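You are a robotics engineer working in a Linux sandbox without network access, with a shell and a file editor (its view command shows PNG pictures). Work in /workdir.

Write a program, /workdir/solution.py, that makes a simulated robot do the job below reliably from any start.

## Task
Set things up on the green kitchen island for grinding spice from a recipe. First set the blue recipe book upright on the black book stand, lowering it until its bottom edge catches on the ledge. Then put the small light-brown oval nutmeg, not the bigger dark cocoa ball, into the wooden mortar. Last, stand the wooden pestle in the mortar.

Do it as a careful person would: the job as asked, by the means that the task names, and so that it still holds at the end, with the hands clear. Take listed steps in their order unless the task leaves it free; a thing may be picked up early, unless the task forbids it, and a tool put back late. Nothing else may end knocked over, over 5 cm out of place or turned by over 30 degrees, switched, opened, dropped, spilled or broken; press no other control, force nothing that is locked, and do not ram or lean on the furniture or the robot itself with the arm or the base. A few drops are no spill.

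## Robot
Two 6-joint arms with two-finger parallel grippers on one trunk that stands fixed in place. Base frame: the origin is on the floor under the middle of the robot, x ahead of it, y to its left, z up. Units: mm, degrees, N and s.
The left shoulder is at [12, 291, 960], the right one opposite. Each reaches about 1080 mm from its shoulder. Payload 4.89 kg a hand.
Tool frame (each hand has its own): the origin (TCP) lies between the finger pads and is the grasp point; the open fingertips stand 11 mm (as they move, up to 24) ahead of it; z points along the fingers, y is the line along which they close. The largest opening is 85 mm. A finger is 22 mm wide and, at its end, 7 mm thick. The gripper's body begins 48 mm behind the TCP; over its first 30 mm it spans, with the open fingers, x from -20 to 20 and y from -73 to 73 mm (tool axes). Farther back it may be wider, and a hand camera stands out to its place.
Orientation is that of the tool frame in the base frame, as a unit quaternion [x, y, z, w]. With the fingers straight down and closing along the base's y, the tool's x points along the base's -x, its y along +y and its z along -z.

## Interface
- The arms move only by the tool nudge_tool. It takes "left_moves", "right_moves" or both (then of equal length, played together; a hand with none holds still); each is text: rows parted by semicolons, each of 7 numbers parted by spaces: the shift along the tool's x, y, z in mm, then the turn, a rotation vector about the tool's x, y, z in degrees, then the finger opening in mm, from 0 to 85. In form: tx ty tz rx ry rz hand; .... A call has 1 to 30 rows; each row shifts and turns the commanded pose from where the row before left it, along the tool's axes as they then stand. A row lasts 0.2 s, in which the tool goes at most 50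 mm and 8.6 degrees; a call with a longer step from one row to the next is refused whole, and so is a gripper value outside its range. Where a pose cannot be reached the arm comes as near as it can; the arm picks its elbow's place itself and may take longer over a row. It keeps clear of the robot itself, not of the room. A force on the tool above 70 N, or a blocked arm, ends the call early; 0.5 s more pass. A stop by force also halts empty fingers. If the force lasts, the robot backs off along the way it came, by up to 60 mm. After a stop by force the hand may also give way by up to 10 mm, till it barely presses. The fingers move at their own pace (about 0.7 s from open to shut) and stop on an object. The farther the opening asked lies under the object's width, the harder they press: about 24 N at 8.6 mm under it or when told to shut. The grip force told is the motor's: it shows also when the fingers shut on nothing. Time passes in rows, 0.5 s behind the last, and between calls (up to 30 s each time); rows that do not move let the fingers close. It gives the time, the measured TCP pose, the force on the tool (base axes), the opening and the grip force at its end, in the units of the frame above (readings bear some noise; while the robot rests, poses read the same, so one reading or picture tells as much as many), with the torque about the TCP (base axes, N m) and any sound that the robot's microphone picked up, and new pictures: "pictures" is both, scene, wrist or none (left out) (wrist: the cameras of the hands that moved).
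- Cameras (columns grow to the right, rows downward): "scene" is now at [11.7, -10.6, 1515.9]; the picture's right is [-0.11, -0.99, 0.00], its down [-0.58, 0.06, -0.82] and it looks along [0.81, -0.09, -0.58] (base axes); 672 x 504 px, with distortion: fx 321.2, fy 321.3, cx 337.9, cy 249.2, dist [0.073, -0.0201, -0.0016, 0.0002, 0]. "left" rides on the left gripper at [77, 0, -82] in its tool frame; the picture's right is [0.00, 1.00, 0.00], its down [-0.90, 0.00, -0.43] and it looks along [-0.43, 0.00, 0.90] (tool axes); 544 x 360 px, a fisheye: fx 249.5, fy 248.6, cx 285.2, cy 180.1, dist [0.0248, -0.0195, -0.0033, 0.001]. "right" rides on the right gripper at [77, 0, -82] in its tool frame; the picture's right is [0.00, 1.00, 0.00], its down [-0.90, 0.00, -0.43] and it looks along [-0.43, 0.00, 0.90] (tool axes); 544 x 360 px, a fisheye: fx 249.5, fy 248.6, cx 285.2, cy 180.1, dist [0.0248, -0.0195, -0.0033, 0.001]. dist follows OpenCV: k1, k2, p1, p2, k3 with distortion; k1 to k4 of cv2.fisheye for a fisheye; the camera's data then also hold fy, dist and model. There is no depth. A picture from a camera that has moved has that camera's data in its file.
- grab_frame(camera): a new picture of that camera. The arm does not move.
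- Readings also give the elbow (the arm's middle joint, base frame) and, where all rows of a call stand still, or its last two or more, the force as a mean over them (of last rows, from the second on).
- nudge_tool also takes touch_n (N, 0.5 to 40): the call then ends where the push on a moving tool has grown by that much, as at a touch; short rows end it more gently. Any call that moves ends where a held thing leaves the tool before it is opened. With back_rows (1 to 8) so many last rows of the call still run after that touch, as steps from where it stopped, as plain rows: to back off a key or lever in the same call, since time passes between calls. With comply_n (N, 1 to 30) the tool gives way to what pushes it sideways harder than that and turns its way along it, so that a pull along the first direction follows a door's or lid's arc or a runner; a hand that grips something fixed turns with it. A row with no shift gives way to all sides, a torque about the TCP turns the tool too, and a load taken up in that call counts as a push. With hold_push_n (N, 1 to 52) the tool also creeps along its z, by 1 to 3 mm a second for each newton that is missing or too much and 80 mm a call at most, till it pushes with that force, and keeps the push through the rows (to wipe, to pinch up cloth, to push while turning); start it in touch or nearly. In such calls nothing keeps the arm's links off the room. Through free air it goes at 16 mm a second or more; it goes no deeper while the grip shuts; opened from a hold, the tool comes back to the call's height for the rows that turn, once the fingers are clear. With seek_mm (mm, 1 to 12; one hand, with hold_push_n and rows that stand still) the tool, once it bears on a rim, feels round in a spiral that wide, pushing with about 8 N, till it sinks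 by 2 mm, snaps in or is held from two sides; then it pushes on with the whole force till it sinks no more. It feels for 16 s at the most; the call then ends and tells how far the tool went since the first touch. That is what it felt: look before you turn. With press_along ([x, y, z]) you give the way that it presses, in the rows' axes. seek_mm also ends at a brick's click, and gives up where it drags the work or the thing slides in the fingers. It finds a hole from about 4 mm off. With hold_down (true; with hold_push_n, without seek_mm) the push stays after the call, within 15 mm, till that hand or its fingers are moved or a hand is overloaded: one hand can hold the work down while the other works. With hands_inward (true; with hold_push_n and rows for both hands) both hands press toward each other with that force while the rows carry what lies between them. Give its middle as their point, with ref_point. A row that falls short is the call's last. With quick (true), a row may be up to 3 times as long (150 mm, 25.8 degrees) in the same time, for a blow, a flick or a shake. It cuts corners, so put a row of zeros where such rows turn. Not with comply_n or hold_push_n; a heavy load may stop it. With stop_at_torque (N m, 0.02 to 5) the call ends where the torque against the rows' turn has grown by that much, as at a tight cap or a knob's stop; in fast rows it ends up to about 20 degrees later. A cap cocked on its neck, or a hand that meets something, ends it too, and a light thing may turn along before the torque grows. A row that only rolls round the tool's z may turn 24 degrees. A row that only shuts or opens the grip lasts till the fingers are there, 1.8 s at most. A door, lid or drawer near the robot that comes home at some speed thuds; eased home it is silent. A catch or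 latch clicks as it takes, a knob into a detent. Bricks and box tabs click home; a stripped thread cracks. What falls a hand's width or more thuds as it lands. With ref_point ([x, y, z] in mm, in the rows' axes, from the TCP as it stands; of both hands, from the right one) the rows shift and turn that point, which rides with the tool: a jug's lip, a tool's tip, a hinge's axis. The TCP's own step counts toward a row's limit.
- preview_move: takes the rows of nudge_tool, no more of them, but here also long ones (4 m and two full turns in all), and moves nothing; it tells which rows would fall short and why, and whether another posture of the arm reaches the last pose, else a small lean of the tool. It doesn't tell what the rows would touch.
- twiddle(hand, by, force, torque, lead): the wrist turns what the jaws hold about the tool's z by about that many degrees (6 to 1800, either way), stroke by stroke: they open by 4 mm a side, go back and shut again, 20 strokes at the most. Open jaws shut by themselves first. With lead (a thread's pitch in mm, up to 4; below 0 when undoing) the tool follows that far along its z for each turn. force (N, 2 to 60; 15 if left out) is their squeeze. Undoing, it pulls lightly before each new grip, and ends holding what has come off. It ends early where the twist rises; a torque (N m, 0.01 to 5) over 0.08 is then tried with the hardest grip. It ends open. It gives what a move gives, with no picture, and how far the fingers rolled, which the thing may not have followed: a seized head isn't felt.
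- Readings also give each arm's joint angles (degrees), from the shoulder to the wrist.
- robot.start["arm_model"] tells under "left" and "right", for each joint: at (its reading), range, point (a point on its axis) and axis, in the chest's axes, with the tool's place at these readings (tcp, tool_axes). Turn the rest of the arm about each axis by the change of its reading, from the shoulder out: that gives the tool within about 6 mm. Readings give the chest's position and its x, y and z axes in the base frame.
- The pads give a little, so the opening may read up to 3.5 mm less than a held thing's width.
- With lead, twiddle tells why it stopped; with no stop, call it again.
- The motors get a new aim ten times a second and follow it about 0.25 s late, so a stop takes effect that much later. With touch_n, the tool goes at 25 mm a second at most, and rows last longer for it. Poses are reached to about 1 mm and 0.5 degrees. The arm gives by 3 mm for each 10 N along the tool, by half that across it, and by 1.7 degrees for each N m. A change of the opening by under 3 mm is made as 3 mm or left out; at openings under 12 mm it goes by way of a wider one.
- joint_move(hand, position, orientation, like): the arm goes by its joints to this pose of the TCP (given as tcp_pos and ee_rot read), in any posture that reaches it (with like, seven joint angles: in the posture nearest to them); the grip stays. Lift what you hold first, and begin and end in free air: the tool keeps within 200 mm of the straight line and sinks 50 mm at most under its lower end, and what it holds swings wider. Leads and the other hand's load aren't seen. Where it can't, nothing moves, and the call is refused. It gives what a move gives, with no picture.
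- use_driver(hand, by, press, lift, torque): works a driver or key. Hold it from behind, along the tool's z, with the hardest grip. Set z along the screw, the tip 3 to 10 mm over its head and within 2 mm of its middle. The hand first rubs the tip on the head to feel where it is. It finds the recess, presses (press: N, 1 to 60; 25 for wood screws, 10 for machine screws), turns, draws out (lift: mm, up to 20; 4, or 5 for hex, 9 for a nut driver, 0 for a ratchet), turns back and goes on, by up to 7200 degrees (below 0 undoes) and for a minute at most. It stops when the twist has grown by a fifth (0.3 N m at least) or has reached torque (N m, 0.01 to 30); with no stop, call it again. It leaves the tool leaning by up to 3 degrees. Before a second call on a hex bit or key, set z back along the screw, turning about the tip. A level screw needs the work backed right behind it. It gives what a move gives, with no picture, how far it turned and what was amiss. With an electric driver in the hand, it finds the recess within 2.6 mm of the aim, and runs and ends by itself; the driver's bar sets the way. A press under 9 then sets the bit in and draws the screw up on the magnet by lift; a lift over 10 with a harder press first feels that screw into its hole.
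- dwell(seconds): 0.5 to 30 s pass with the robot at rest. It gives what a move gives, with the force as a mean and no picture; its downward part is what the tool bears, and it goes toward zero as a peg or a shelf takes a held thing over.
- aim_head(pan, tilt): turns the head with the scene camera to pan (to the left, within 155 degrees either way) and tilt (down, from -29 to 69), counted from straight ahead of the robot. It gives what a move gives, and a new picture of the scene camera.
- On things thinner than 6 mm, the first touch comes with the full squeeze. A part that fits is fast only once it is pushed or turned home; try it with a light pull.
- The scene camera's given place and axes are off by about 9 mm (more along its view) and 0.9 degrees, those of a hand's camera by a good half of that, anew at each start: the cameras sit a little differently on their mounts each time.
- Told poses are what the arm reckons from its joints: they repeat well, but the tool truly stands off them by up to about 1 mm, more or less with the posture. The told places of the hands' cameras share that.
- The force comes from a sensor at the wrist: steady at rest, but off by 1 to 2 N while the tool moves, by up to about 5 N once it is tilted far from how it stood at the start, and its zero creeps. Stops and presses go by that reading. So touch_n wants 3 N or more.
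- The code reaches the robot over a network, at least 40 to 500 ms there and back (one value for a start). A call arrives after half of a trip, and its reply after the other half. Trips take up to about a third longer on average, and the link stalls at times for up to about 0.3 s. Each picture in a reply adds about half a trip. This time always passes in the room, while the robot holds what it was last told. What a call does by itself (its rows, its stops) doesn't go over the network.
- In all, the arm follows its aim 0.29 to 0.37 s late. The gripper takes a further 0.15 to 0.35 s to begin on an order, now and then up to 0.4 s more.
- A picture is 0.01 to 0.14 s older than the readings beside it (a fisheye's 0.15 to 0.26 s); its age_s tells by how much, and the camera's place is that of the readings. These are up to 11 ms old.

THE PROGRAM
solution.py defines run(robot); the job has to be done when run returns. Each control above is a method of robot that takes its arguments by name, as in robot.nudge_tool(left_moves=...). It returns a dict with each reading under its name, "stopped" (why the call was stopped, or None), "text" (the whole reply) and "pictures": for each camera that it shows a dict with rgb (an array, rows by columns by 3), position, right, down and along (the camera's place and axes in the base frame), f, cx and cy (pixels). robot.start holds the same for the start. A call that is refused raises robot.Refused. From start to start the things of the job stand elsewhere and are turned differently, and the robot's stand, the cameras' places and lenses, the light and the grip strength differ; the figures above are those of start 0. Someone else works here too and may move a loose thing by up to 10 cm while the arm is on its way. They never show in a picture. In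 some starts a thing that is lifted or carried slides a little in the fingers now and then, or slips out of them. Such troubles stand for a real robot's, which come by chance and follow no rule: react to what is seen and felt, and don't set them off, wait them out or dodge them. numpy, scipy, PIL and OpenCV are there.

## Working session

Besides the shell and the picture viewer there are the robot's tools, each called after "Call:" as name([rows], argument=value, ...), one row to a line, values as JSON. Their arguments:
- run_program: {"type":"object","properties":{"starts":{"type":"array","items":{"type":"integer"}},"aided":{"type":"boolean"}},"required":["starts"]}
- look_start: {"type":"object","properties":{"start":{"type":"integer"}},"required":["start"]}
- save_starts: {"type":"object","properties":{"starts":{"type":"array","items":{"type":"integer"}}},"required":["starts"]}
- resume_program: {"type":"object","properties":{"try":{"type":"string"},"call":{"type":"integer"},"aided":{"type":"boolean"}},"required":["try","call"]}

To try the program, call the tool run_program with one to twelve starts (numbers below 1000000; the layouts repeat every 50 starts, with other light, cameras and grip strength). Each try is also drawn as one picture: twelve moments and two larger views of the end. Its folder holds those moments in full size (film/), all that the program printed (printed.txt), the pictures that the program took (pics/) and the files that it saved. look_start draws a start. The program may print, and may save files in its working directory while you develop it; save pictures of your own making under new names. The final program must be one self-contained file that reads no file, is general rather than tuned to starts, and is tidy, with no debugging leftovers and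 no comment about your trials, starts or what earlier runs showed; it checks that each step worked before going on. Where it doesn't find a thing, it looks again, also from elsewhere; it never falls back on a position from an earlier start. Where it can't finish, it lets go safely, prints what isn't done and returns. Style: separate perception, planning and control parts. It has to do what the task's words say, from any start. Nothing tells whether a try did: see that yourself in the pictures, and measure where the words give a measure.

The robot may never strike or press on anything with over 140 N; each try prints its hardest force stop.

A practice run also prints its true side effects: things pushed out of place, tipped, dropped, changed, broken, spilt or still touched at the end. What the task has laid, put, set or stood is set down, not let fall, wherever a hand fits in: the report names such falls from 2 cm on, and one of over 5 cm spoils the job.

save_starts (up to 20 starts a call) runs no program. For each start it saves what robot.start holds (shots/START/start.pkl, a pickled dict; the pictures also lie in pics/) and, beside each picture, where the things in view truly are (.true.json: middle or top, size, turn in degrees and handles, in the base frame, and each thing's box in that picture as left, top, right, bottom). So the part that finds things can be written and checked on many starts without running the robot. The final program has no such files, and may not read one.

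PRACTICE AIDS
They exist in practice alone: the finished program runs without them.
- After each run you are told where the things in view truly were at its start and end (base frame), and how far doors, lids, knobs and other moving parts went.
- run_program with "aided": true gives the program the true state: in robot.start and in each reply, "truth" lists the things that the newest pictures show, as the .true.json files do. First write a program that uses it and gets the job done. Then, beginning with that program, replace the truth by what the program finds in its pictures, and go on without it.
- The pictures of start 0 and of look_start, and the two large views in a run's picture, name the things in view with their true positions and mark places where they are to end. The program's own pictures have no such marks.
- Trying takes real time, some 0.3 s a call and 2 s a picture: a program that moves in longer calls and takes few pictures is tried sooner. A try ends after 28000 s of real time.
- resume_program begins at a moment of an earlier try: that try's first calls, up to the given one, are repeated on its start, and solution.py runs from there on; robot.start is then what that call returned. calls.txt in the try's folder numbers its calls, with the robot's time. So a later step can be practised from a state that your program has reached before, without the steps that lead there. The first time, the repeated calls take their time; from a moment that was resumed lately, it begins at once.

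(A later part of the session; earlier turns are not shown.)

```bash
cd /workdir; cat src/80_planner.py
```

```text
# =============================================================================
# Planning: grasps, placements, viewpoints and routes
# =============================================================================

STANDOFF = 90.0
SAFE = 18.0
PASS_COST = 35.0
OFFERS = np.array([shift(x, y, z) @ turn(Z, yaw) @ turn(X, -lean) for x in (420, 520) for y in (-130, 0, 130)
                   for z in (1130, 1260) for yaw in range(0, 360, 30) for lean in (-20, 0, 20)])


@dataclass
class Grasp:
    hand: object
    grasp: np.ndarray
    gap: float
    standoff: float
    cost: float

    def entry(self, placed):
        """Where the tool waits before it comes in on the thing, so placed."""
        return placed @ self.grasp @ backed(self.standoff)


def separation(spheres, others):
    """The least gap between each set of spheres and one other set."""
    points = spheres[..., :3]
    near = np.all((points > others[:, :3].min(axis=0) - 180) & (points < others[:, :3].max(axis=0) + 180), axis=-1)
    gaps = np.full(near.shape, 120.0)
    parts = np.array_split(points[near], near.sum() // 2000 + 1)
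    gaps[near] = np.concatenate([(cdist(part, others[:, :3]) - others[:, 3]).min(axis=1) for part in parts])
    return np.min(gaps - spheres[..., 3], axis=-1)


def apart(grasps, held):
    """Whether a gripper in each grasp of a flat thing stays clear of one that holds it and then draws back."""
    leaving = np.vstack([carried(held @ backed(back), FOOTPRINT) for back in (0, 30, 60, STANDOFF)])
    return separation(carried(grasps, FOOTPRINT), leaving) > 14


def homeward(arm, points):
    return unit((arm.base - points) * [1, 1, 0])


def effort(arm, starts, ends):
    """The cost of going from posture to posture, high where the tool would have to turn the long way round."""
    first, middle, last = (arm.tool(postures)[..., :3, :3] for postures in (starts, (starts + ends) / 2, ends))
    one, two, direct = (np.degrees(np.arccos(np.clip((np.sum(a * b, axis=(-2, -1)) - 1) / 2, -1, 1)))
                        for a, b in ((first, middle), (middle, last), (first, last)))
    return np.nan_to_num(arm.travel(starts, ends) / 200 + 0.5 * np.maximum(one + two - direct - 30, 0))


class Planner:
    """leeway is how much of the safety margins a grasp or a placement may use up."""

    def __init__(self, world):
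        self.world, self.leeway = world, 0
        self.random = np.random.default_rng(0)

    def slack(self, arm, postures, riding, without=(), rival=None):
        """How much room each posture leaves, over a margin that grows with the size of the part.

        riding are the balls on the tool, without the things to ignore, rival the other arm's balls.
        """
        result = np.full(postures.shape[:-1], -np.inf)
        reached = ~np.isnan(postures[..., 0])
        if not reached.any():
            return result
        spheres = arm.balls(postures[reached], riding)
        points, radii = spheres[..., :3], spheres[0, :, 3]
        low = (points[..., 2] < TABLE + 380) & (points[..., 0] > 280)
        gaps = np.full(low.shape, 130.0)
        gaps[low] = np.min([self.world.clutter.distance(points[low])]
                           + [thing.distance(points[low], 130) for thing in self.world.known(*without)], axis=0)
        above = np.where(low, points[..., 2] - TABLE, 130) + np.where(radii < 4, 7, 0)
        room = np.min(np.minimum(gaps, above) - 1.15 * radii, axis=-1)
        riders = spheres[:, arm.OWN:][:, riding[:, 3] >= 8]
        own = norm(riders[:, :, None, :3] - spheres[:, None, :arm.UPPER, :3]) - riders[..., 3:] - radii[:arm.UPPER]
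        room[(own.min(axis=(1, 2)) < 27) | np.any(low & (points[..., 2] - radii < TABLE + 1), axis=-1)] = -20
        others = MAST if rival is None else np.vstack([MAST, rival])
        result[reached] = np.minimum(room, separation(spheres, others) - 10)
        return result

    def tightness(self, slack):
        """The cost of having so little room to spare."""
        return np.where(slack > -self.leeway, 2 * np.maximum(8 - slack, 0), np.inf)

    def grasp_costs(self, hand, errand, placed, grasps, rival=None):
        """The opening and the standoff to come with, and the cost, for taking the thing at this pose by each grasp.

        At the edge of the arm's reach the standoff is shorter, as long as the fingertips stay off the thing.
        """
        tools = placed @ grasps
        backs = np.arange(STANDOFF, 39, -10)
        standoffs = backs[np.isnan(hand.arm.solve(tools @ backed(backs[:, None]))[..., 0]).argmin(axis=0)]
        tips = apply(grasps @ backed(standoffs), [(side, 0, fingertip(errand.narrow)) for side in (-11, 0, 11)])
        postures = hand.arm.solve(tools @ backed(np.outer((0, 0.28, 0.56, 1), standoffs)))
        postures[:, np.isnan(postures).any(axis=(0, 2)) | (np.ptp(postures, axis=0).max(axis=-1) > 40)
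                 | (errand.thing.shape.distance(tips).min(axis=-1) < 7)] = np.nan
        costs = []
        for extra, gap in enumerate(errand.wide):
            slack = np.min(self.slack(hand.arm, postures, gripper_balls(gap), [errand.thing], rival), axis=0)
            slack = np.minimum(slack, self.slack(hand.arm, np.where(slack[:, None] > -20, postures[0], np.nan),
                                                 gripper_balls(errand.narrow), [errand.thing], rival))
            costs.append(self.tightness(slack) + 6 * extra)
        cost = (np.min(costs, axis=0) + 0.3 * (STANDOFF - standoffs)
                + np.nan_to_num(hand.arm.travel(postures[-1], hand.posture)) / 250)
        for miss in errand.misses:
            cost += 20 * ((norm((tools - miss)[:, :3, 3]) < 16) & (angle(tools[:, :3, 2], miss[:3, 2]) < 12))
        return np.array(errand.wide)[np.argmin(costs, axis=0)], standoffs, cost

    def goal_costs(self, hand, errand, grasps, goals, favour=0):
        """The cost of setting the thing down, for pairs of grasps and goals, and the postures to hover in.

        favour eases the margins by so many mm, so that a plan outlasts small changes in what is seen.
        """
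        tools = goals @ grasps
        stages = [goals @ shift(errand.hover * part) @ grasps for part in (0.1, 0.5, 1)]
        postures = hand.arm.solve(np.stack([tools, *stages, tools @ backed(STANDOFF - 8 * favour)]))
        postures[:, np.isnan(postures).any(axis=(0, 2)) | (np.ptp(postures, axis=0).max(axis=-1) > 50)] = np.nan
        slack = np.full(len(tools), np.inf)
        for posture, gap in zip(postures, [errand.release] + [errand.narrow + 5] * 3 + [errand.release]):
            posture[slack <= -self.leeway] = np.nan
            slack = np.minimum(slack, self.slack(hand.arm, posture, gripper_balls(gap), [errand.thing]) + 2 + favour)
        spare = np.minimum(postures - Arm.LOW, Arm.HIGH - postures)[:4].min(axis=(0, 2))
        return self.tightness(slack) + np.nan_to_num(np.maximum(13 - spare, 0)), postures[3]

    def placing_costs(self, hand, errand, grasps, starts=None):
        """The least cost of setting the thing down from each grasp."""
        goals = errand.goals()
        best = np.full(len(grasps), np.inf)
        for goal, cost in zip(goals.poses, goals.costs):
            left = best > cost + 15
            if left.any():
                costs, hovers = self.goal_costs(hand, errand, grasps[left], goal)
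                if starts is not None:
                    costs += effort(hand.arm, starts[left], hovers)
                best[left] = np.minimum(best[left], cost + costs)
        return best

    def prospects(self, hands, errand):
        """For each hand and grasp, the cost of setting the thing down at once, and by way of the other hand."""
        grasps = errand.grasps
        direct = np.array([self.placing_costs(hand, errand, grasps.poses) for hand in hands])
        if np.isinf(direct.min()):
            raise NoWay(f'the {errand.target.name} is out of reach of both hands')
        errand.bearable = max(errand.bearable, direct.min() + 30)
        direct[direct > errand.bearable] = np.inf
        clear = np.array([apart(grasps.poses, held) for held in grasps.poses])
        steps, passing = np.where(clear & clear.T, PASS_COST + grasps.costs, np.inf), np.inf
        for _ in range(3):
            passing = np.min(steps + np.minimum(direct, passing)[::-1, None], axis=-1)
        return direct, passing

    def choose_grasp(self, hands, errand):
        """The best way to pick the thing up, with a view to setting it down."""
        grasps, best = errand.grasps, None
        tools = errand.thing.placed @ grasps.poses
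        passes = self.prospects(hands, errand)[1] if errand.can_pass else np.full((2, len(tools)), np.inf)
        for hand, passing in zip(hands, passes):
            gaps, standoffs, costs = self.grasp_costs(hand, errand, errand.thing.placed, grasps.poses)
            lifted = hand.arm.solve(shift(errand.lift * Z + 60 * homeward(hand.arm, errand.thing.centre)) @ tools)
            costs += grasps.costs + 40 * np.isnan(lifted[:, 0])
            order = [i for i in np.argsort(costs)[:150 if errand.can_pass else 25] if np.isfinite(costs[i])]
            if order:
                placing = self.placing_costs(hand, errand, grasps.poses[order], hand.arm.solve(tools[order]))
                totals = costs[order] + np.minimum(placing, passing[order])
                if totals.min() < (best.cost if best else np.inf):
                    i = order[totals.argmin()]
                    best = Grasp(hand, grasps.poses[i], gaps[i], standoffs[i], totals.min())
        if best is None:
            raise NoWay(f'no hand can take the {errand.thing.name} where it lies')
        return best

    def still_fits(self, errand, plan):
        return np.isfinite(self.grasp_costs(plan.hand, errand, errand.thing.placed, plan.grasp[None])[-1][0])

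    def way_up(self, hand, errand):
        """Tool poses that raise the held thing without turning it, as far as there is room and reach."""
        thing = errand.thing
        lift = errand.lift * (Z + (0 if thing.near_host(70) else 0.24) * homeward(hand.arm, thing.centre))
        tools = line(hand.tool, shift(lift) @ hand.tool, 6)
        slack = self.slack(hand.arm, hand.arm.solve(tools), hand.riding(), [thing])
        cramped = (slack < min(slack[0] - 2, SAFE)) | np.isinf(slack)
        return tools[:max(4, np.append(cramped, True).argmax())]

    def choose_goal(self, hand, errand):
        """The best pose to set the held thing down in; one that it hovers over already is not given up lightly."""
        goals = errand.goals()
        below = np.array([close(errand.thing.placed, goal @ shift(errand.hover)) for goal in goals.poses])
        costs, hovers = self.goal_costs(hand, errand, inverse(hand.hold), goals.poses, 2 + below)
        costs += goals.costs
        if costs.min() > errand.bearable:
            raise WrongGrasp(f'the {errand.target.name} is out of reach with this grasp')
        costs[costs > errand.bearable] = np.inf
        return goals.poses[np.argmin(costs + effort(hand.arm, hand.posture, hovers))]

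    def choose_pass(self, giver, taker, errand, offers=OFFERS):
        """Where the giver should hold the thing out, and how the taker should take it."""
        grasps, held = errand.grasps, inverse(giver.hold)
        onward = np.min(self.prospects((taker, giver), errand), axis=0)[0]
        costs = np.where(apart(grasps.poses, held), grasps.costs + onward, np.inf)
        order = [i for i in np.argsort(costs)[:50] if np.isfinite(costs[i])]
        postures = giver.arm.solve(offers @ held)
        reaching = effort(giver.arm, giver.posture, postures)
        reaching[np.isnan(giver.arm.solve(offers @ held @ backed(STANDOFF))[:, 0])] += 40
        reaching[self.slack(giver.arm, postures, giver.riding(), [errand.thing]) < 5 + SAFE * (len(offers) > 1)] = np.inf
        best = None
        for i in np.argsort(reaching)[:60]:
            if not order or not np.isfinite(reaching[i]):
                break
            rival = giver.arm.balls(postures[i], gripper_balls(errand.wide[0]))
            gaps, standoffs, taking = self.grasp_costs(taker, errand, offers[i], grasps.poses[order], rival)
            totals = reaching[i] + taking + costs[order]
            if totals.min() < (best[1].cost if best else np.inf):
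                k = totals.argmin()
                best = postures[i], Grasp(taker, grasps.poses[order[k]], gaps[k], standoffs[k], totals[k])
        if best is None:
            raise NoWay(f'the hands cannot pass the {errand.thing.name}')
        return best

    def viewpoints(self, hand, thing, placed, rival, taken, along=None):
        """Postures from which the hand's camera sees the thing, so placed, well, best first.

        The camera is to look from elsewhere than the eyes already taken and, if one is given, along a line.
        """
        centre = apply(placed, thing.shape.middle)
        ways = np.array([turn(Z, bearing)[:3, :3] @ turn(Y, -height)[:3, 0]
                         for bearing in range(0, 360, 20) for height in (18, 30, 45, 60, 80)])
        eyes = centre + np.vstack([ways * distance for distance in ((480, 540) if thing.astray else (280, 370, 480))])
        cameras = frame(centre - eyes, X + 0.01 * Z, eyes)
        marks, colours, _ = map(np.array, zip(*thing.shape.marks[:40:2]))
        points = apply(placed, marks)
        rays = points - eyes[:, None]
        sight = points[:, None] - rays[:, :, None] * np.linspace(0.08, 1, 30)[:, None]
        covered = separation(np.concatenate([sight, np.zeros_like(sight[..., :1])], -1), rival) < 0
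        covered |= hidden(points, eyes, self.world.known(thing))
        plain = np.array([thing.shape.colour_along(eye, marks) != colours for eye in apply(inverse(placed), eyes)])
        behind = points - rays * ((points[:, 2] - TABLE) / np.minimum(rays[..., 2], -1))[..., None]
        area = np.sqrt([np.linalg.det(np.cov(flat.T)) for flat in apply(inverse(cameras), points)[..., :2]])
        costs = (40 * covered.mean(axis=1) + 15 * plain.mean(axis=1) + 12 * (1 - self.world.clutter.bare(behind).mean(axis=1))
                 + 20 * (1 - area / area.max()) + norm(eyes - centre) / 50)
        for eye in taken:
            costs += 0.6 * np.maximum(55 - angle(eyes - centre, eye - centre), 0)
        if along is not None:
            costs += 60 * (1 - abs(dot(unit(eyes - centre), along)))
        tools = np.stack([cameras @ turn(Z, roll) @ turn(X, -12) @ inverse(CAMERA) for roll in range(0, 360, 45)])
        postures = hand.arm.solve(tools)
        costs = (costs + hand.arm.travel(postures, hand.posture) / 120).ravel()
        postures = postures.reshape(-1, 6)[np.argsort(costs)[:600]]
        return postures[self.slack(hand.arm, postures, hand.riding(), rival=rival) > 2 * SAFE]

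    def route(self, hand, goal, rival, swing=np.inf, short=0):
        """Legs of closely spaced postures that lead to the goal posture, or so far short of it, and the room at each.

        swing limits the lever by which the load's weight turns it in the fingers; leeway widens it.
        """
        if np.isnan(goal[0]):
            raise NoWay('the arm does not reach so far')
        arm, riding, without = hand.arm, hand.riding(), [hand.load]
        ends = np.array([hand.posture, goal])
        end_tools = arm.tool(ends)
        end_slack = self.slack(arm, ends, riding, without, rival)

        def lever(tools):
            arms = tools[..., :3, :3] @ apply(hand.hold, hand.load.shape.middle) if hand.load else 0 * Z
            return abs(dot(np.cross(arms, Z), tools[..., :3, 1]))

        def allowed(postures):
            tools = arm.tool(postures)
            away = norm(tools[:, None, :3, 3] - end_tools[:, :3, 3])
            needed = np.minimum(SAFE, np.min(end_slack - 2 + 0.1 * away, axis=1))
            return ((self.slack(arm, postures, riding, without, rival) >= needed)
                    & (lever(tools) <= max(swing, *(lever(end_tools) + 8)) + 10 * self.leeway))

        def stretch(a, b, step):
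            return np.linspace(a, b, math.ceil(arm.travel(a, b) / step) + 1)[1:]

        def free(a, b):
            return all(allowed(stretch(a, b, step)).all() for step in (90, 14) if arm.travel(a, b) > 0)

        stops = list(ends) if free(*ends) else self._detour(arm, ends, allowed, free)
        legs = []
        for leg in (stretch(a, b, 4) for a, b in zip(stops, stops[1:])):
            near = np.cumsum(norm(arm.tool(leg)[:, :3, 3] - end_tools[1, :3, 3]) < short) > 0
            if not near.all():
                legs.append((leg[~near], self.slack(arm, leg[~near], riding, without, rival)))
            if near.any():
                break
        return legs

    def _scatter(self, arm, ends, count, boldness):
        """Random postures over and between the two ends."""
        first, last = arm.tool(ends)
        share = np.clip(self.random.uniform(-0.4, 1.4, (count, 1)), 0, 1)
        tools = arm.tool(ends[0] + share * (ends[1] - ends[0]))
        tools[::2, :3, :3] = first[:3, :3] @ Rotation.from_rotvec(share[::2] * difference(first, last)[3:], True).as_matrix()
        size = boldness * self.random.uniform(0.1, 1.2, (count, 1))
        tools[:, :3, 3] += size * self.random.normal(150 * Z + 130 * homeward(arm, tools[:, :3, 3]), 70)
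        tools[:, :3, :3] @= Rotation.from_rotvec(size ** 2 * self.random.normal(0, 8, (count, 3)), True).as_matrix()
        postures = arm.solve(tools)
        return postures[~np.isnan(postures[:, 0])]

    def _detour(self, arm, ends, allowed, free):
        """The corners of a free way between the ends, found by growing a tree of postures from each."""
        trees = [[ends[:1]], [ends[1:]]]
        for boldness in (1, 1, 1.5, 2):
            nodes = self._scatter(arm, ends, 500, boldness)
            nodes = nodes[allowed(nodes)][:120]
            for node in sorted(nodes, key=lambda node: arm.travel(ends, node).sum() + self.random.uniform(0, 400)):
                ways = []
                for tree in trees:
                    nearest = sorted(tree, key=lambda way: arm.travel(way[-1], node))[:2]
                    way = next((np.vstack([way, node]) for way in nearest if free(way[-1], node)), None)
                    if way is not None:
                        tree.append(way)
                        ways.append(way)
                if len(ways) == 2:
                    corners, rest = [ends[0]], np.vstack([ways[0][1:], ways[1][-2::-1]])
                    while len(rest):
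                        farthest = next((i for i in range(len(rest) - 1, 0, -1) if free(corners[-1], rest[i])), 0)
                        corners, rest = corners + [rest[farthest]], rest[farthest + 1:]
                    return corners
        raise NoWay('there is no free way for the arm')
```

```bash
cd /workdir; cat src/90_control.py
```

```text
# =============================================================================
# Control: the hands
# =============================================================================

MAX_ROWS = 30
TOUCH = 4.0


class Link:
    """The robot, with its latest readings."""

    def __init__(self, robot):
        self.robot, self.readings = robot, dict(robot.start)

    def call(self, control, **arguments):
        try:
            reply = getattr(self.robot, control)(**arguments)
        except self.robot.Refused as refusal:
            raise Trouble(f'{control} was refused: {refusal}') from refusal
        self.readings.update(reply)
        return reply


class Hand:
    """One arm with its gripper and camera; load is the thing it holds, and hold that thing's pose in the tool."""

    def __init__(self, link, name, side):
        self.link, self.name, self.arm = link, name, Arm(side)
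        self.camera = Camera(link.robot.start['pictures'][name])
        self.home = self.arm.solve(frame(-Z, -X, (400, 450 * side, 1350)))
        self.opening = OPEN
        self.load = self.hold = self.least_gap = None

    def read(self, name):
        return self.link.readings[f'{self.name}_{name}']

    @property
    def tool(self):
        return pose(Rotation.from_quat(self.read('ee_rot')).as_matrix(), self.read('tcp_pos'))

    @property
    def posture(self):
        return np.delete(self.read('joint angles'), 2)

    @property
    def gap(self):
        return self.read('finger_gap')

    def riding(self):
        own = gripper_balls(self.gap)
        return np.vstack([own, carried(self.hold, self.load.shape.cover)]) if self.load else own

    def balls(self, *postures):
        """The arm with its load, as it stands and in the given postures."""
        return self.arm.balls(np.array([self.posture, *postures]), self.riding()).reshape(-1, 4)

    def _nudge(self, steps, **options):
        rows = ';'.join(' '.join(f'{value:.3f}' for value in (*step, self.opening)) for step in steps)
        stopped = self.link.call('nudge_tool', **{f'{self.name}_moves': rows}, **options)['stopped']
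        if self.load:
            thing = self.load
            thing.placed = self.tool @ self.hold
            if self.gap < self.least_gap or 'left the tool' in str(stopped):
                self.load = None
                raise Trouble(f'the {thing.name} slipped out of the fingers')
        return stopped

    def _play(self, tools, **options):
        """Goes through the poses, one to a row; tells why it stopped early, if it did."""
        tools = list(tools)
        while tools:
            way = [self.tool, *line(self.tool, tools[0], 48), *tools[1:]]
            way, tools = way[:MAX_ROWS + 1], way[MAX_ROWS + 1:]
            stopped = self._nudge([difference(a, b) for a, b in zip(way, way[1:])], **options)
            if stopped:
                return stopped
            if norm(self.tool[:3, 3] - way[-1][:3, 3]) > 10:
                return 'it fell short'
        return None

    def move(self, tools):
        """Goes through the poses and comes to rest."""
        stopped = self._play([*tools, tools[-1], tools[-1]])
        if stopped:
            raise Blocked(f'the {self.name} arm did not get there: {stopped}')

    def follow(self, legs):
        """Follows a route, slowly where it leaves little room, with a pause at each corner; if blocked, backs off."""
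        tools = [self.tool]
        for postures, slack in legs:
            way = self.arm.tool(postures)
            paces = np.clip(1.2 * slack, 10, 30 if self.load else 42)
            for tool, following, pace in zip(way, way[1:], paces):
                step = difference(tools[-1], following)
                if max(norm(step[:3]), 6 * norm(step[3:])) > pace:
                    tools.append(tool)
            tools += [way[-1], way[-1]]
        try:
            self.move(tools)
        except Blocked:
            reached = np.argmin([norm(difference(self.tool, tool)) for tool in tools])
            self._play(tools[:reached][:-5:-1])
            raise

    def creep(self, *targets, step=4.0):
        """Feels its way through the target poses; tells whether it touched something."""
        corners = [self.tool, *targets]
        tools = np.concatenate([line(a, b, step) for a, b in zip(corners, corners[1:])])
        return bool(self._play(tools, touch_n=TOUCH))

    def withdraw(self, distance):
        """Draws the fingers straight back, as far as the arm reaches and nothing is in the way."""
        self._play(line(self.tool, self.tool @ backed(distance), 5), touch_n=3 * TOUCH)

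    def open_to(self, opening):
        """Opens or shuts the fingers; they then count as empty."""
        self.load, before, self.opening = None, self.opening, opening
        if opening != before:
            self._nudge([np.zeros(6)])

    def grip(self, errand, grasp):
        """Shuts the fingers on the errand's thing, no harder than the errand allows."""
        for opening in errand.squeezes:
            self.open_to(opening)
            if self.read('grip_force') > 3:
                break
        self.least_gap = max(errand.narrow, self.opening + 0.7)
        if not self.least_gap < self.gap < errand.broad:
            raise Trouble(f'the fingers did not get hold of the {errand.thing.name}')
        self.load, self.hold = errand.thing, inverse(grasp)


# =============================================================================
# Control: the job
# =============================================================================

# Each stop of a survey: the camera's place, the spot it looks at and the side that is up (left hand).
SURVEY = (((430, 400, 1420), (850, 250), (-1, 0.3, 0)), ((560, 300, 1380), (640, 300), (-0.7, -1, 0)),
          ((520, 620, 1370), (640, 440), (-0.7, -1, 0)), ((730, 470, 1400), (740, 430), (0.2, -1, 0)),
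          ((800, 170, 1400), (790, 170), (0.6, -1, 0)), ((470, 110, 1380), (600, 110), (0.1, -1, 0)))
TURNS = 30
LEEWAY = 3.0


class Job:
    def __init__(self, robot):
        self.link = Link(robot)
        self.hands = (Hand(self.link, 'right', -1), Hand(self.link, 'left', 1))
        self.world = World()
        self.planner = Planner(self.world)

    def other(self, hand):
        return self.hands[hand is self.hands[0]]

    def holder(self, thing):
        return next((hand for hand in self.hands if hand.load is thing), None)

    def travel(self, hand, posture, **limits):
        hand.follow(self.planner.route(hand, posture, self.other(hand).balls(), **limits))

    def go(self, hand, posture, **limits):
        """Travels, after sending the other hand home if it is in the way."""
        other = self.other(hand)
        sweep = hand.arm.balls(np.linspace(hand.posture, posture, 12), hand.riding())
        if not other.load and separation(sweep, other.balls()).min() < 30:
            self.travel(other, other.home)
        self.travel(hand, posture, **limits)

    def view(self, hand):
        picture = self.link.call('grab_frame', camera=hand.name)['pictures'][hand.name]
        body = np.vstack([each.arm.balls(each.posture, gripper_balls(each.gap)) for each in self.hands])
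        return View(picture, hand.camera, body)

    def look(self):
        return [self.view(hand) for hand in self.hands]

    def watch(self, hand, thing, placed, plans=(), views=()):
        """Turns a free hand's camera on a pose of the thing, clear of the postures planned for the other arm."""
        other = self.other(hand)
        eyes = [view.eye for view in views] + [apply(other.tool, CAMERA[:3, 3])]
        pivot = (placed @ inverse(other.hold))[:3, 1] if other.load is thing and thing.large else None
        for posture in self.planner.viewpoints(hand, thing, placed, other.balls(*plans), eyes, pivot)[:40:10]:
            with contextlib.suppress(NoWay):
                return self.travel(hand, posture)

    def survey(self):
        """Looks over the whole table with both hands' cameras."""
        views = []
        for hand in self.hands:
            mirror, own = np.array([1, hand.arm.side, 1]), []
            hand.open_to(OPEN)
            for eye, spot, up in SURVEY:
                self.go(hand, hand.arm.solve(looking(eye * mirror, (*spot, TABLE) * mirror, up * mirror)))
                own.append(self.view(hand))
            if hand.camera.table_colour is None:
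                learn_table_colour(own)
                calibrate(own, hand.tool)
            views += own
            self.travel(hand, hand.home)
        return views

    def find(self, thing, within=NEAR):
        """Finds a thing again, from where the cameras are or else from elsewhere; tells how far it has moved."""
        before, views = thing.centre, self.look()
        free = itertools.cycle(sorted((hand for hand in self.hands if not hand.load),
                                      key=lambda hand: norm(hand.arm.base - before)))
        for least in (FAIR, FAIR, 0.36, 0.33):
            if self.world.locate(thing, views, within, least):
                return views, norm(thing.centre - before)
            hand = next(free)
            self.watch(hand, thing, thing.placed, views=views)
            views = views[-4:] + [self.view(hand)]
        if not any(hand.load for hand in self.hands):
            views = views[-2:] + self.survey()
        if not self.world.locate(thing, views, np.inf, 0.3):
            raise Trouble(f'the {thing.name} is not to be seen')
        return views, np.inf

    def track(self, hand, views, plans=()):
        """Finds how the held thing sits in the fingers, from elsewhere if the views leave doubt."""
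        other = self.other(hand)
        for _ in range(2):
            if self.world.follow(hand, views):
                return
            self.watch(other, hand.load, hand.load.placed, plans, views)
            views = views + [self.view(other)]
        self.world.follow(hand, views, FAIR / 2)

    def inspect(self, thing):
        """Looks at a thing from new sides, to learn where its neighbours are and how much room there is."""
        views = []
        for hand in 2 * [hand for hand in self.hands if not hand.load]:
            self.watch(hand, thing, thing.placed, views=views)
            views.append(self.view(hand))
            self.world.clutter.carve(views[-1])
        for other in self.world.things:
            if norm(other.centre - thing.centre) < 300 and not self.holder(other):
                self.world.locate(other, views)

    def take(self, errand, plan):
        """Comes in along the fingers and shuts them on the thing."""
        hand, entry, tool = plan.hand, plan.entry(errand.thing.placed), errand.thing.placed @ plan.grasp
        try:
            touched = hand.creep(entry, tool)
            if touched and norm(hand.tool[:3, 3] - tool[:3, 3]) > errand.shortfall:
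                raise Trouble(f'the fingers met something on their way to the {errand.thing.name}')
            hand.grip(errand, inverse(errand.thing.placed) @ hand.tool if touched else plan.grasp)
        except Trouble:
            errand.misses.append(tool)
            hand.open_to(plan.gap)
            hand.move(line(hand.tool, entry, 8))
            raise

    def pick_up(self, errand):
        thing = errand.thing
        plan = self.planner.choose_grasp(self.hands, errand)
        hand = plan.hand
        hand.open_to(plan.gap)
        self.go(hand, hand.arm.solve(plan.entry(thing.placed)))
        self.watch(self.other(hand), thing, thing.placed, [hand.arm.solve(thing.placed @ plan.grasp)])
        views, moved = self.find(thing)
        if moved > 8 and self.world.pot.distance(thing.centre, 150) < 150:
            self.world.locate(self.world.pot, views)
        if moved > 8 or errand.done() or not self.planner.still_fits(errand, plan):
            return
        errand.origin, thing.sure, thing.evidence = thing.placed, False, 0
        self.take(errand, plan)
        hand.move(self.planner.way_up(hand, errand))

    def put_back(self, hand, errand):
        """Sets the held thing down where it was taken from, or else straight below."""
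        tool = shift(0, 0, -300) @ hand.tool
        with contextlib.suppress(NoWay):
            back = errand.origin @ inverse(hand.hold)
            self.go(hand, hand.arm.solve(shift(0, 0, 25) @ back), swing=errand.swing)
            tool = shift(0, 0, -6) @ back
        hand.creep(tool, step=3)
        hand.open_to(errand.wide[-1])
        hand.withdraw(STANDOFF)

    def pass_over(self, giver, errand):
        """Passes the thing to the other hand, which can take it another way."""
        thing, taker = errand.thing, self.other(giver)
        posture, plan = self.planner.choose_pass(giver, taker, errand)
        self.go(giver, posture, swing=errand.swing)
        taker.open_to(plan.gap)
        self.watch(taker, thing, thing.placed)
        views = self.look()
        self.track(giver, views)
        _, plan = self.planner.choose_pass(giver, taker, errand, thing.placed[None])
        taker.open_to(plan.gap)
        self.travel(taker, taker.arm.solve(plan.entry(thing.placed)))
        self.world.follow(giver, views + [self.view(taker)])
        self.take(errand, plan)
        giver.open_to(errand.wide[0])
        giver.withdraw(STANDOFF)
        self.travel(giver, giver.home)

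    def line_up(self, hand, errand):
        """Brings the held thing over its goal, looking on the way, and gives that goal."""
        thing = errand.thing
        for attempt in range(6):
            goal = self.planner.choose_goal(hand, errand)
            hover, tool = (goal @ shift(offset) @ inverse(hand.hold) for offset in (errand.hover, 0 * Z))
            if attempt and close(thing.placed, goal @ shift(errand.hover)):
                return goal
            plans = hand.arm.solve(np.array([hover, tool, tool @ backed(STANDOFF)]))
            self.go(hand, plans[0], swing=errand.swing, short=0 if attempt else 120)
            if not attempt:
                self.watch(self.other(hand), thing, goal @ shift(errand.hover) if thing.large else goal, plans)
            views, _ = self.find(errand.target)
            if thing.large:
                self.track(hand, views, plans)
        raise Trouble(f'the {thing.name} does not come to rest over the {errand.target.name}')

    def set_down(self, hand, errand):
        """Lowers the held thing onto its target, and lets go once touch and pictures agree."""
        thing, target, goal = errand.thing, errand.target, self.line_up(hand, errand)

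        def tool(height):
            return goal @ shift(height * unit(errand.hover)) @ inverse(hand.hold)

        touched = (hand.creep(tool(norm(errand.hover)), tool(errand.early + 4))
                   or hand.creep(tool(-(errand.late or 0)), step=2))
        before, views = target.centre, self.look()
        self.world.locate(target, views)
        if thing.large:
            self.track(hand, views, hand.arm.solve(hand.tool @ backed(STANDOFF))[None])
        down, true = errand.is_down(goal), errand.is_true(goal)
        if not (down and true) or (errand.late and not touched) or norm(target.centre - before) > 12:
            if true and not down:
                errand.snags.append(apply(inverse(target.placed), goal[:3, 3]))
            hand.move(line(hand.tool, tool(norm(errand.hover)), 8))
            raise Trouble(f'the {thing.name} did not come down on the {target.name} as it should')
        errand.releases += 1
        hand.open_to(errand.release)
        hand.withdraw(STANDOFF)

    def deliver(self, hand, errand):
        """Sets the held thing down on its target or, where this grasp will not do, changes the grasp."""
        try:
            self.set_down(hand, errand)
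        except NoWay as trouble:
            if errand.can_pass and isinstance(trouble, WrongGrasp):
                self.pass_over(hand, errand)
            elif self.planner.leeway > 2 * LEEWAY:
                self.put_back(hand, errand)
            else:
                raise

    def carry_out(self, errand):
        """Works at an errand, a step at a time, until its thing is seen to rest at the target."""
        thing, stuck = errand.thing, False
        self.planner.leeway = 0
        for _ in range(TURNS):
            hand = self.holder(thing)
            try:
                if stuck:
                    stuck = False
                    self.inspect(errand.target if hand else thing)
                elif hand:
                    self.deliver(hand, errand)
                elif not thing.sure:
                    self.find(thing, 2 * NEAR)
                elif not errand.done():
                    self.pick_up(errand)
                if thing.sure and not self.holder(thing) and errand.done():
                    return
            except Trouble as trouble:
                print(f'Trying again: {trouble}.')
                stuck = isinstance(trouble, (NoWay, Blocked))
                if isinstance(trouble, NoWay):
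                    self.planner.leeway = min(self.planner.leeway + LEEWAY, 4 * LEEWAY)
        raise Trouble('too many attempts failed')

    def run(self):
        errands = [kind(self.world) for kind in (BookErrand, NutmegErrand, PestleErrand)]
        try:
            self.world.chart(self.survey())
            while errands:
                self.carry_out(errands[0])
                errands.pop(0)
        except Trouble as trouble:
            print(f'Giving up: {trouble}. Not done: {", ".join(errand.words for errand in errands)}.')
        for hand in sorted(self.hands, key=lambda hand: hand.load is None):
            with contextlib.suppress(Trouble):
                if hand.load:
                    self.put_back(hand, errands[0])
                self.go(hand, hand.home)


def run(robot):
    Job(robot).run()
```

```bash
cd /workdir; cat dev/t48.py; echo ------; cat dev/t49.py; echo ------; cat dev/tail.py; echo -----; cat dev/stale.py; echo ----; cat dev/build.sh dev/lg.sh dev/sub.py; cat dev/replay.py dev/play.py
```

```text
from replay import *
T=Try('020_start81'); D=pickle.load(open('/workdir/runs/018_start31/world.pkl','rb')); w=World(); w.clutter.full=D['full']; w.clutter.top=D['top']
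for t,p in zip(w.things,D['placed']): t.placed=p; t.charted=True
SLAB=Boxes(('pale',-BOOK_HALF,BOOK_HALF,pose()))
def grounded(p): return shift(0,0,TABLE+4+abs(p[2,:3])@BOOK_HALF)@p
slab=Thing('slab',SLAB,[grounded(turn(Z,yaw)@turn(X,-lean)@turn(Y,roll)) for yaw in range(0,360,15) for lean in (10,25,40,55) for roll in range(0,180,20)],(30,30,30,20,20,20))
ims=[]
for I in ([37,38],[42,43],[42,43,45,48],[i for i in T.shots if 50<i<82][-12:]):
    V=[T.view(i) for i in I]
    for v in V: C=v.colours; C['pale']=np.max([C['blue'],C['band'],C['paper']**2],axis=0)
    t=time.time(); slab.placed=w.pot.placed; book=w.book.placed; w.book.placed=None
    allowed=norm((cell_centres(1)-w.pot.centre)[...,:2])<90
    G=list(itertools.islice(rough_poses(slab,V,allowed),16)); t1=time.time()-t
    for k in (8,16):
        s=w.fit(slab,G[:k],V,slab.spread); print(I,k,f'{s.rating:.2f}/{s.seen}',s.placed[:3,3].round(),s.placed[:3,1].round(2),s.placed[:3,2].round(2),f'{t1:.0f} {time.time()-t:.0f}')
    slab.placed=s.placed; ims.append(overlay(V[0],[slab],w))
    print([f'{w.fit(w.book,[s.placed@f],V,slab.spread).rating:.2f}' for f in (pose(),turn(Y,180),turn(X,180),turn(Z,180))])
show(ims,2)
------
from t41 import *
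from t7 import H,gdesc
for l in (30,36,42,44): print(l,in_pot(-90,l)[:3,3].round())
for run in sys.argv[1:]:
  w,tr=wld(run); print(run,w.pot.centre.round())
  for b in range(0,360,45):
    w.book.placed=w.pot.placed@in_pot(b,42*(1 if b>180 else -1)); P=Planner(w); e=BookErrand(w); hs=[H('left'),H('right')]; out='none'
    for P.leeway in (0,3,6,9,12):
        try: g=P.choose_grasp(hs,e); out=f'lw{P.leeway} {g.hand.name} {g.cost:.0f} {gdesc(g.grasp)} so{g.standoff}'; break
        except NoWay: pass
    print(b,out,flush=True)
------


# ---- development tail: records every reply and logs against the truth ----
import pickle, time, traceback, os
NAMES = {'mortar': 'wooden mortar'}
class Rec:
    def __init__(s, robot, log):
        s.robot, s.Refused, s.start, s.log = robot, robot.Refused, robot.start, log
        s.calls = [('start', {}, s.pack(robot.start))]; s.truth = {}; s.first = {}; s.t = 0; s.r = dict(robot.start); s.note(robot.start)
    def pack(s, r):
        r = dict(r); r.pop('text', None)
        r['pictures'] = {k: dict(p, rgb=cv2.imencode('.png', p['rgb'])[1]) for k, p in (r.get('pictures') or {}).items()}
        return r
    def note(s, r):
        s.r.update(r); s.t = r.get('t', s.t)
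        for t in r.get('truth') or []:
            old = s.truth.get(t['name']); s.truth[t['name']] = t
            if old and t['name'] in ('book stand', 'wooden mortar') and norm(np.subtract(old['centre'], t['centre'])) > 3:
                s.log(f"!! {t['name']} moved {old['centre']} {old['yaw']} -> {t['centre']} {t['yaw']}")
    def __getattr__(s, name):
        def call(**kw):
            r = getattr(s.robot, name)(**kw); s.calls.append((name, kw, s.pack(r))); s.note(r)
            if name == 'nudge_tool':
                h = 'left' if 'left_moves' in kw else 'right'; rows = kw[h + '_moves'].split(';')
                s.log(f"    {h[0]} {len(rows)}{'T' if 'touch_n' in kw else ''} {np.round(r[h + '_tcp_pos']).astype(int)} g{rows[-1].split()[-1][:4]}/{r[h + '_finger_gap']} {r[h + '_grip_force']}N F{r[h + '_wrist_force']} {r['stopped'] or ''}")
            return r
        return call
def instrument(rec, log):
    def rel(thing):
        t = rec.truth.get(NAMES.get(thing.name, thing.name))
        if t is None or thing.placed is None: return ''
        c = thing.placed[:3, 3].copy()
        if thing.name in ('mortar', 'book stand'): c[2] = t['centre'][2]
        return f"err{np.round(c - t['centre']).astype(int)} true{np.round(t['centre']).astype(int)} yaw{t['yaw']} tilt{t['tilt']}"
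    def wrap(cls, name, before=None, after=None):
        f = getattr(cls, name)
        def g(self, *a, **k):
            if before: log(before(self, *a, **k))
            r = f(self, *a, **k)
            if after: log(after(r, self, *a, **k))
            return r
        setattr(cls, name, g)
    rat = []
    f0 = World.fit
    f1 = World.search
    def fit(self, thing, *a, **k):
        r = f0(self, thing, *a, **k); rat.append(f'{r.rating:.2f}/{r.seen}'); return r
    def search(self, *a, **k):
        n = len(rat); r = f1(self, *a, **k); rat[n:] = [f's{r.rating:.2f}/{r.seen}']; return r
    World.fit, World.search = fit, search
    def flush():
        out = ' '.join(rat); rat.clear(); return out
    wrap(World, 'chart', after=lambda r, w, v: 'chart ' + ' '.join(flush().split()[6:]) + '\n' + '\n'.join(f'      {t.name} {rel(t)}' for t in w.things))
    wrap(World, 'locate', after=lambda r, w, t, v, *a, **k: f'  locate {t.name} v{len(v)} {r} [{flush()}] {rel(t)} up{angle(t.placed[:3, 2], Z):.0f}' + (f" pep{(math.degrees(math.atan2(w.peppercorns[1], w.peppercorns[0])) - rec.truth.get('wooden mortar', {}).get('yaw', 0)) % 360 - 180:.0f}/{norm(w.peppercorns):.1f}" if w.mortar in (t, t.host) else ''))
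    holds = []
    wrap(World, 'follow', before=lambda w, h, v, *a: holds.append(h.hold), after=lambda r, w, h, v, *a: f'  follow {r} [{flush()}] {(lambda d: np.round(d, 1))(difference(pose(), h.hold @ inverse(holds[-1])))} {rel(h.load)}')
    def gd(p, e):
        z = p.grasp[:3, 2]
        return f'{p.hand.name} cost{p.cost:.0f} gap{p.gap} so{p.standoff:.0f} at{np.round(p.grasp[:3, 3]).astype(int)} z{np.round(z, 2)} phi{math.degrees(math.atan2(z[0], -z[2])):.0f} s{p.grasp[1, 1]:.0f}'
    wrap(Planner, 'choose_grasp', after=lambda r, p, hs, e: '  grasp ' + gd(r, e))
    wrap(Planner, 'choose_pass', after=lambda r, p, g, t, e, *a: '  pass ' + gd(r[1], e))
    wrap(Planner, 'choose_goal', after=lambda r, p, h, e: f'  goal at{np.round((inverse(e.target.placed) @ r)[:3, 3]).astype(int)} up{angle(r[:3, 2], Z):.0f}')
    for n in ('pick_up', 'set_down', 'pass_over', 'survey', 'put_back'):
        wrap(Job, n, before=lambda j, *a, n=n: n.upper() + ' ' + (a[-1].thing.name if a else ''))
def dev_run(robot, out='log.txt', save=True):
    lines = []; t0 = time.time(); box = []
    def log(text):
        if text: lines.append(f'{len(box[0].calls) - 1 if box else 0:3d} {box[0].t if box else 0:5.0f} {text}')
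    rec = Rec(robot, log); box.append(rec); instrument(rec, log)
    import builtins
    globals()['print'] = lambda *a: (builtins.print(len(rec.calls) - 1, *a), log('PRINT ' + ' '.join(map(str, a))))
    try:
        job = Job(rec); job.run()
    except Exception:
        log(traceback.format_exc()); builtins.print(traceback.format_exc()[-600:])
    finally:
        open(out, 'w').write('\n'.join(lines) + '\n')
        if save: pickle.dump(rec.calls, open('rec.pkl', 'wb'))
    builtins.print(f't{rec.t:.0f} calls{len(rec.calls)} real{time.time() - t0:.0f} cpu{time.process_time():.0f} mem{__import__("resource").getrusage(0).ru_maxrss // 1024}')
    return job
def run(robot):
    dev_run(robot)
-----

# ---- development only: makes beliefs stale, as if someone had moved the things ----
def _stale(log):
    f = Job.carry_out
    def g(job, e):
        w = job.world; R = np.random.default_rng(int(abs(w.stand.centre[0]) // 8 + len(e.words)))
        things = {'recipe book': [w.stand], 'nutmeg': [w.nutmeg, w.mortar], 'pestle': [w.pestle, w.mortar]}[e.thing.name]
        for t in things:
            for _ in range(300):
                d = R.uniform(50, 100) * heading(R.uniform(0, 360)); c = t.centre * [1, 1, 0] + d + Z * (TABLE + 12)
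                T = shift(d) @ turn(Z, R.uniform(-20, 20), t.centre)
                foot = {'book stand': lattice([-90, 0, 90], [-60, 0, 60], [10]).reshape(-1, 3), 'mortar': np.array([72 * heading(a) + 50 * Z for a in range(0, 360, 30)]),
                        'nutmeg': np.array([[0, 25, 0], [0, -25, 0], [0, 0, 25], [0, 0, -25.]]), 'pestle': lattice([0], [-25, 25], [-100, -50, 0, 50, 100]).reshape(-1, 3)}[t.name]
                p = apply(T @ t.placed, foot)
                if min([w.clutter.distance(p).min()] + [o.distance(p, 50).min() for o in w.known(t) if not (o.host is t and o.near_host(60))]) > 8 and 400 < c[0] < 860:
                    for o in w.known():
                        if o.host is t and o.near_host(60): o.placed = T @ o.placed
                    t.placed = T @ t.placed; log(f'STALE {t.name} {d[:2].round()}'); break
        return f(job, e)
    Job.carry_out = g
_instrument = instrument
def instrument(rec, log):
    _instrument(rec, log); _stale(log)
----
#!/bin/bash
# build.sh [dev]
cd /workdir
python - "$1" <<'PY'
import glob,sys
s='\n\n'.join(open(f).read().strip('\n')+'\n' for f in sorted(glob.glob('src/[0-9]*.py')))
s=s.replace('"""\n\n\nimport contextlib','"""\n\nimport contextlib')
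if sys.argv[1]=='dev': s+=open('dev/tail.py').read()
open('solution.py','w').write(s)
PY
python -c "import solution" && wc -l solution.py
#!/bin/bash
# lg.sh RUN [from] [to]: log without the move lines
awk -v a=${2:-0} -v b=${3:-9999} '($1+0>=a && $1+0<=b) || /^      /' /workdir/runs/$1/log.txt | grep -v "^ *[0-9]* *[0-9]*     [lr] [0-9T]* \[" | { [ ${2:-0} -gt 0 ] && grep -v "^      " || cat; } | sed 's/ true\[[^]]*\]//; s/  */ /g; s/recipe //; s/book stand/stand/' | uniq | cut -c1-150
def sub(f,a,b,n=1):
    import glob
    f=glob.glob(f'/workdir/src/{f}*')[0] if f[:2].isdigit() else '/workdir/'+f
    s=open(f).read(); assert s.count(a)>=1,(f,a); assert n==0 or s.count(a)==n,(f,a,s.count(a)); open(f,'w').write(s.replace(a,b))
def between(f,a,b,new):
    import glob
    f=glob.glob(f'/workdir/src/{f}*')[0]; s=open(f).read(); i=s.index(a); j=s.index(b,i+1) if b else len(s); open(f,'w').write(s[:i]+new+s[j:])
"""Offline helpers for recorded tries."""
from load import *
exec(open('/workdir/dev/tail.py').read())
class End(BaseException): pass
def unpack(r):
    r=dict(r); r['pictures']={k:dict(p,rgb=cv2.imdecode(p['rgb'],1)) for k,p in r['pictures'].items()}; return r
def record(d): return pickle.load(open(f'/workdir/runs/{d}/rec.pkl','rb'))
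class Try:
    """Calibrated views and truth of a recorded try."""
    def __init__(s,d):
        s.C=record(d); s.R=[]; s.truths=[]; r={}; tr={}
        for n,kw,x in s.C:
            r={**r,**x}; s.R.append(r); tr={**tr,**{t['name']:t for t in x.get('truth') or []}}; s.truths.append(tr)
        s.cams={h:Camera(s.C[0][2]['pictures'][h]) for h in ARMS}
        s.shots=[i for i,(n,kw,x) in enumerate(s.C) if n=='grab_frame']; s.survey=s.shots[:2*len(SURVEY)]
        for h in ARMS:
            I=[i for i in s.survey if s.C[i][1]['camera']==h]; V=[s.view(i) for i in I]; learn_table_colour(V); calibrate(V,s.tool(I[-1],h))
    def tool(s,i,h): r=s.R[i]; return pose(Rotation.from_quat(r[h+'_ee_rot']).as_matrix(),r[h+'_tcp_pos'])
    def view(s,i):
        h=s.C[i][1]['camera']; r=s.R[i]
        body=np.vstack([a.balls(np.delete(r[k+'_joint angles'],2),gripper_balls(r[k+'_finger_gap'])) for k,a in ARMS.items()])
        return View(unpack(s.C[i][2])['pictures'][h],s.cams[h],body)
    def world(s):
        w=World(); w.chart([s.view(i) for i in s.survey]); return w
def overlay(v,things,w,label='',sc=.88):
    im=np.ascontiguousarray((255*(v.rgb[:,:,::-1]/255)**.7).astype(np.uint8)); im[v.uncovered<.5]=im[v.uncovered<.5]*[1,.7,1]
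    im=cv2.resize(im,None,fx=sc,fy=sc,interpolation=cv2.INTER_AREA)
    for t in things:
        P,O,Cn=visible_outline(t.shape,t.placed,v,w.known(t,w.nutmeg))
        if not len(P): continue
        n,f,c=trace(v,P,O,lambda at:colour_match(v,Cn,at),2.5); g=c*ramp(abs(f),2,1)
        for p,k in zip(v.project(P),g): cv2.circle(im,tuple(((p+.5)*sc).astype(int)),1,(0,int(255*k),int(255*(1-k))),-1)
        label+=f' {g.mean():.2f}'
    cv2.putText(im,label,(5,20),0,.6,(0,255,255),2); return im
def show(ims,n=3): cv2.imwrite('/workdir/view/a.png',grid(ims,n))
def true_world(T,i,w):
    """Puts the things of w where the truth has them at call i (book and pestle by fitting from a rough pose)."""
    tr=T.truths[i]; s=tr['book stand']; w.stand.placed=shift(s['centre'][:2],940)@turn(Z,s['yaw']); w.mortar.placed=shift(tr['wooden mortar']['centre'][:2],940)
    b=tr['recipe book']
    if norm(np.subtract(b['centre'],s['centre']))<80:
        w.book.placed=shift(b['centre'])@turn(Z,b['yaw'])@turn(X,-(18+b['tilt']*(1 if b['centre'][2]<1062 else -1)))
    p=tr['pestle']
    if abs(p['centre'][2]-1075)<3: w.pestle.placed=shift(p['centre'])
    n=tr['nutmeg']; w.nutmeg.placed=frame(heading(n['yaw']),Z,n['centre'])
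"""play(run, n): plays a recorded try through its own solution.py until call n is done and the next is asked; gives module and job."""
import sys,pickle,cv2,types,numpy as np
np.set_printoptions(suppress=True,linewidth=170,precision=1)
class End(BaseException): pass
def unpack(r):
    r=dict(r); r['pictures']={k:dict(p,rgb=cv2.imdecode(p['rgb'],1)) for k,p in r['pictures'].items()}; return r
def module(path):
    src=open(path).read().split('# ---- development tail')[0]
    M=types.ModuleType('m'); sys.modules['m']=M; exec(compile(src,'s','exec'),M.__dict__); return M
def play(run,n,M=None):
    d=f'/workdir/runs/{run}'; M=M or module(d+'/solution.py'); C=pickle.load(open(d+'/rec.pkl','rb'))
    class R:
        Refused=KeyError; start=unpack(C[0][2]); i=0
        def __getattr__(s,name):
            def f(**k):
                if s.i>=n: raise End
                s.i+=1; assert C[s.i][0]==name,(s.i,name,C[s.i][0]); return unpack(C[s.i][2])
            return f
    job=M.Job(R()); f0=M.Job.carry_out
    def co(j,e): j.errand=e; return f0(j,e)
    M.Job.carry_out=co
    try: job.run()
    except End: pass
    return M,job
```

```bash
cd /workdir; ls runs | tail -15; dev/lg.sh 020_start81 2>/dev/null | head -60 | cut -c1-220
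```

```text
019_start83
019_start85
019_start88
020_start52
020_start55
020_start56
020_start58
020_start62
020_start64
020_start66
020_start69
020_start76
020_start81
020_start86
020_start88
 0 0 SURVEY 
 26 53 chart 0.91/511 0.82/754 0.82/344 0.71/751 0.87/399 0.87/194
 mortar err[0 1 0] yaw-43.0 tilt0
 stand err[0 0 0] yaw171.0 tilt0
 pot 
 book err[ 1 -1 1] yaw-90.0 tilt12
 pestle err[ 1 1 -1] yaw-180.0 tilt9
 nutmeg err[1 0 0] yaw-68.0 tilt0
 26 53 STALE stand [ 1. -70.]
 26 53 PICK_UP book
 26 53 grasp right cost28 gap26 at[ 0 0 84] z[-0.26 0. -0.97] phi-15 s-1
 31 83 locate book v2 True [0.69/237] err[1 0 0] yaw-90.0 tilt12 up29
 34 92 SET_DOWN book
 34 92 goal at[ 0 -16 121] up15
 36 102 PRINT Trying again: the book slipped out of the fingers.
 38 102 locate book v2 True [0.58/85 s0.25/102] err[ 73 -11 144] yaw-103.0 tilt56 up27
 38 102 PICK_UP book
 38 102 grasp right cost20 gap40 at[62 0 73] z[-0.71 0. -0.71] phi-45 s-1
 43 120 locate book v2 False [0.11/242 s0.21/110] err[ 61 -8 149] yaw-103.0 tilt60 up27
 45 127 locate book v3 False [0.05/422 s0.22/327] err[ 61 -8 149] yaw-103.0 tilt60 up27
 48 140 locate book v4 False [0.07/605 s0.28/481] err[ 61 -8 149] yaw-103.0 tilt60 up27
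 50 152 locate book v5 False [0.07/790 s0.26/158] err[ 61 -8 149] yaw-103.0 tilt60 up27
 52 162 SURVEY 
 81 230 locate book v14 False [0.09/532 s0.21/266 0.09/507] err[ 61 -8 149] yaw-103.0 tilt60 up27
 81 230 PRINT Trying again: the book is not to be seen.
 83 230 locate book v2 False [0.09/76 s0.33/73] err[ 61 -8 149] yaw-103.0 tilt60 up27
 85 245 locate book v3 False [0.10/254 s0.24/105] err[ 61 -8 149] yaw-103.0 tilt60 up27
 88 257 locate book v4 False [0.08/407 s0.28/209] err[ 61 -8 149] yaw-103.0 tilt60 up27
 91 270 locate book v5 False [0.08/510 s0.23/203] err[ 61 -8 149] yaw-103.0 tilt60 up27
 93 283 SURVEY 
121 348 locate book v14 False [0.13/550 s0.17/602 0.10/585] err[ 61 -8 149] yaw-103.0 tilt60 up27
121 348 PRINT Trying again: the book is not to be seen.
123 348 locate book v2 False [0.05/77 s0.31/65] err[ 61 -8 149] yaw-103.0 tilt60 up27
125 362 locate book v3 False [0.10/252 s0.23/157] err[ 61 -8 149] yaw-103.0 tilt60 up27
128 374 locate book v4 False [0.07/403 s0.18/200] err[ 61 -8 149] yaw-103.0 tilt60 up27
131 386 locate book v5 False [0.08/508 s0.17/467] err[ 61 -8 149] yaw-103.0 tilt60 up27
133 398 SURVEY 
161 463 locate book v14 False [0.10/528 s0.17/221 0.10/592] err[ 61 -8 149] yaw-103.0 tilt60 up27
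161 463 PRINT Trying again: the book is not to be seen.
163 463 locate book v2 False [0.04/74 s0.26/113] err[ 61 -8 149] yaw-103.0 tilt60 up27
165 477 locate book v3 False [0.09/275 s0.25/163] err[ 61 -8 149] yaw-103.0 tilt60 up27
168 488 locate book v4 False [0.07/423 s0.26/263] err[ 61 -8 149] yaw-103.0 tilt60 up27
171 502 locate book v5 False [0.09/514 s0.19/203] err[ 61 -8 149] yaw-103.0 tilt60 up27
173 514 SURVEY 
201 579 locate book v14 False [0.11/531 s0.16/603 0.08/817] err[ 61 -8 149] yaw-103.0 tilt60 up27
201 579 PRINT Trying again: the book is not to be seen.
203 579 locate book v2 False [0.03/62 s0.26/114] err[ 61 -8 149] yaw-103.0 tilt60 up27
205 594 locate book v3 False [0.08/265 s0.25/159] err[ 61 -8 149] yaw-103.0 tilt60 up27
208 605 locate book v4 False [0.07/417 s0.25/198] err[ 61 -8 149] yaw-103.0 tilt60 up27
211 619 locate book v5 False [0.08/510 s0.23/215] err[ 61 -8 149] yaw-103.0 tilt60 up27
213 631 SURVEY 
241 696 locate book v14 False [0.10/528 s0.16/167 0.11/593] err[ 61 -8 149] yaw-103.0 tilt60 up27
241 696 PRINT Trying again: the book is not to be seen.
243 696 locate book v2 False [0.09/66 s0.40/77] err[ 61 -8 149] yaw-103.0 tilt60 up27
245 710 locate book v3 False [0.09/243 s0.24/115] err[ 61 -8 149] yaw-103.0 tilt60 up27
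248 722 locate book v4 False [0.07/421 s0.27/249] err[ 61 -8 149] yaw-103.0 tilt60 up27
251 735 locate book v5 False [0.09/518 s0.22/234] err[ 61 -8 149] yaw-103.0 tilt60 up27
253 747 SURVEY 
281 812 locate book v14 False [0.10/528 s0.16/587 0.08/840] err[ 61 -8 149] yaw-103.0 tilt60 up27
281 812 PRINT Trying again: the book is not to be seen.
```

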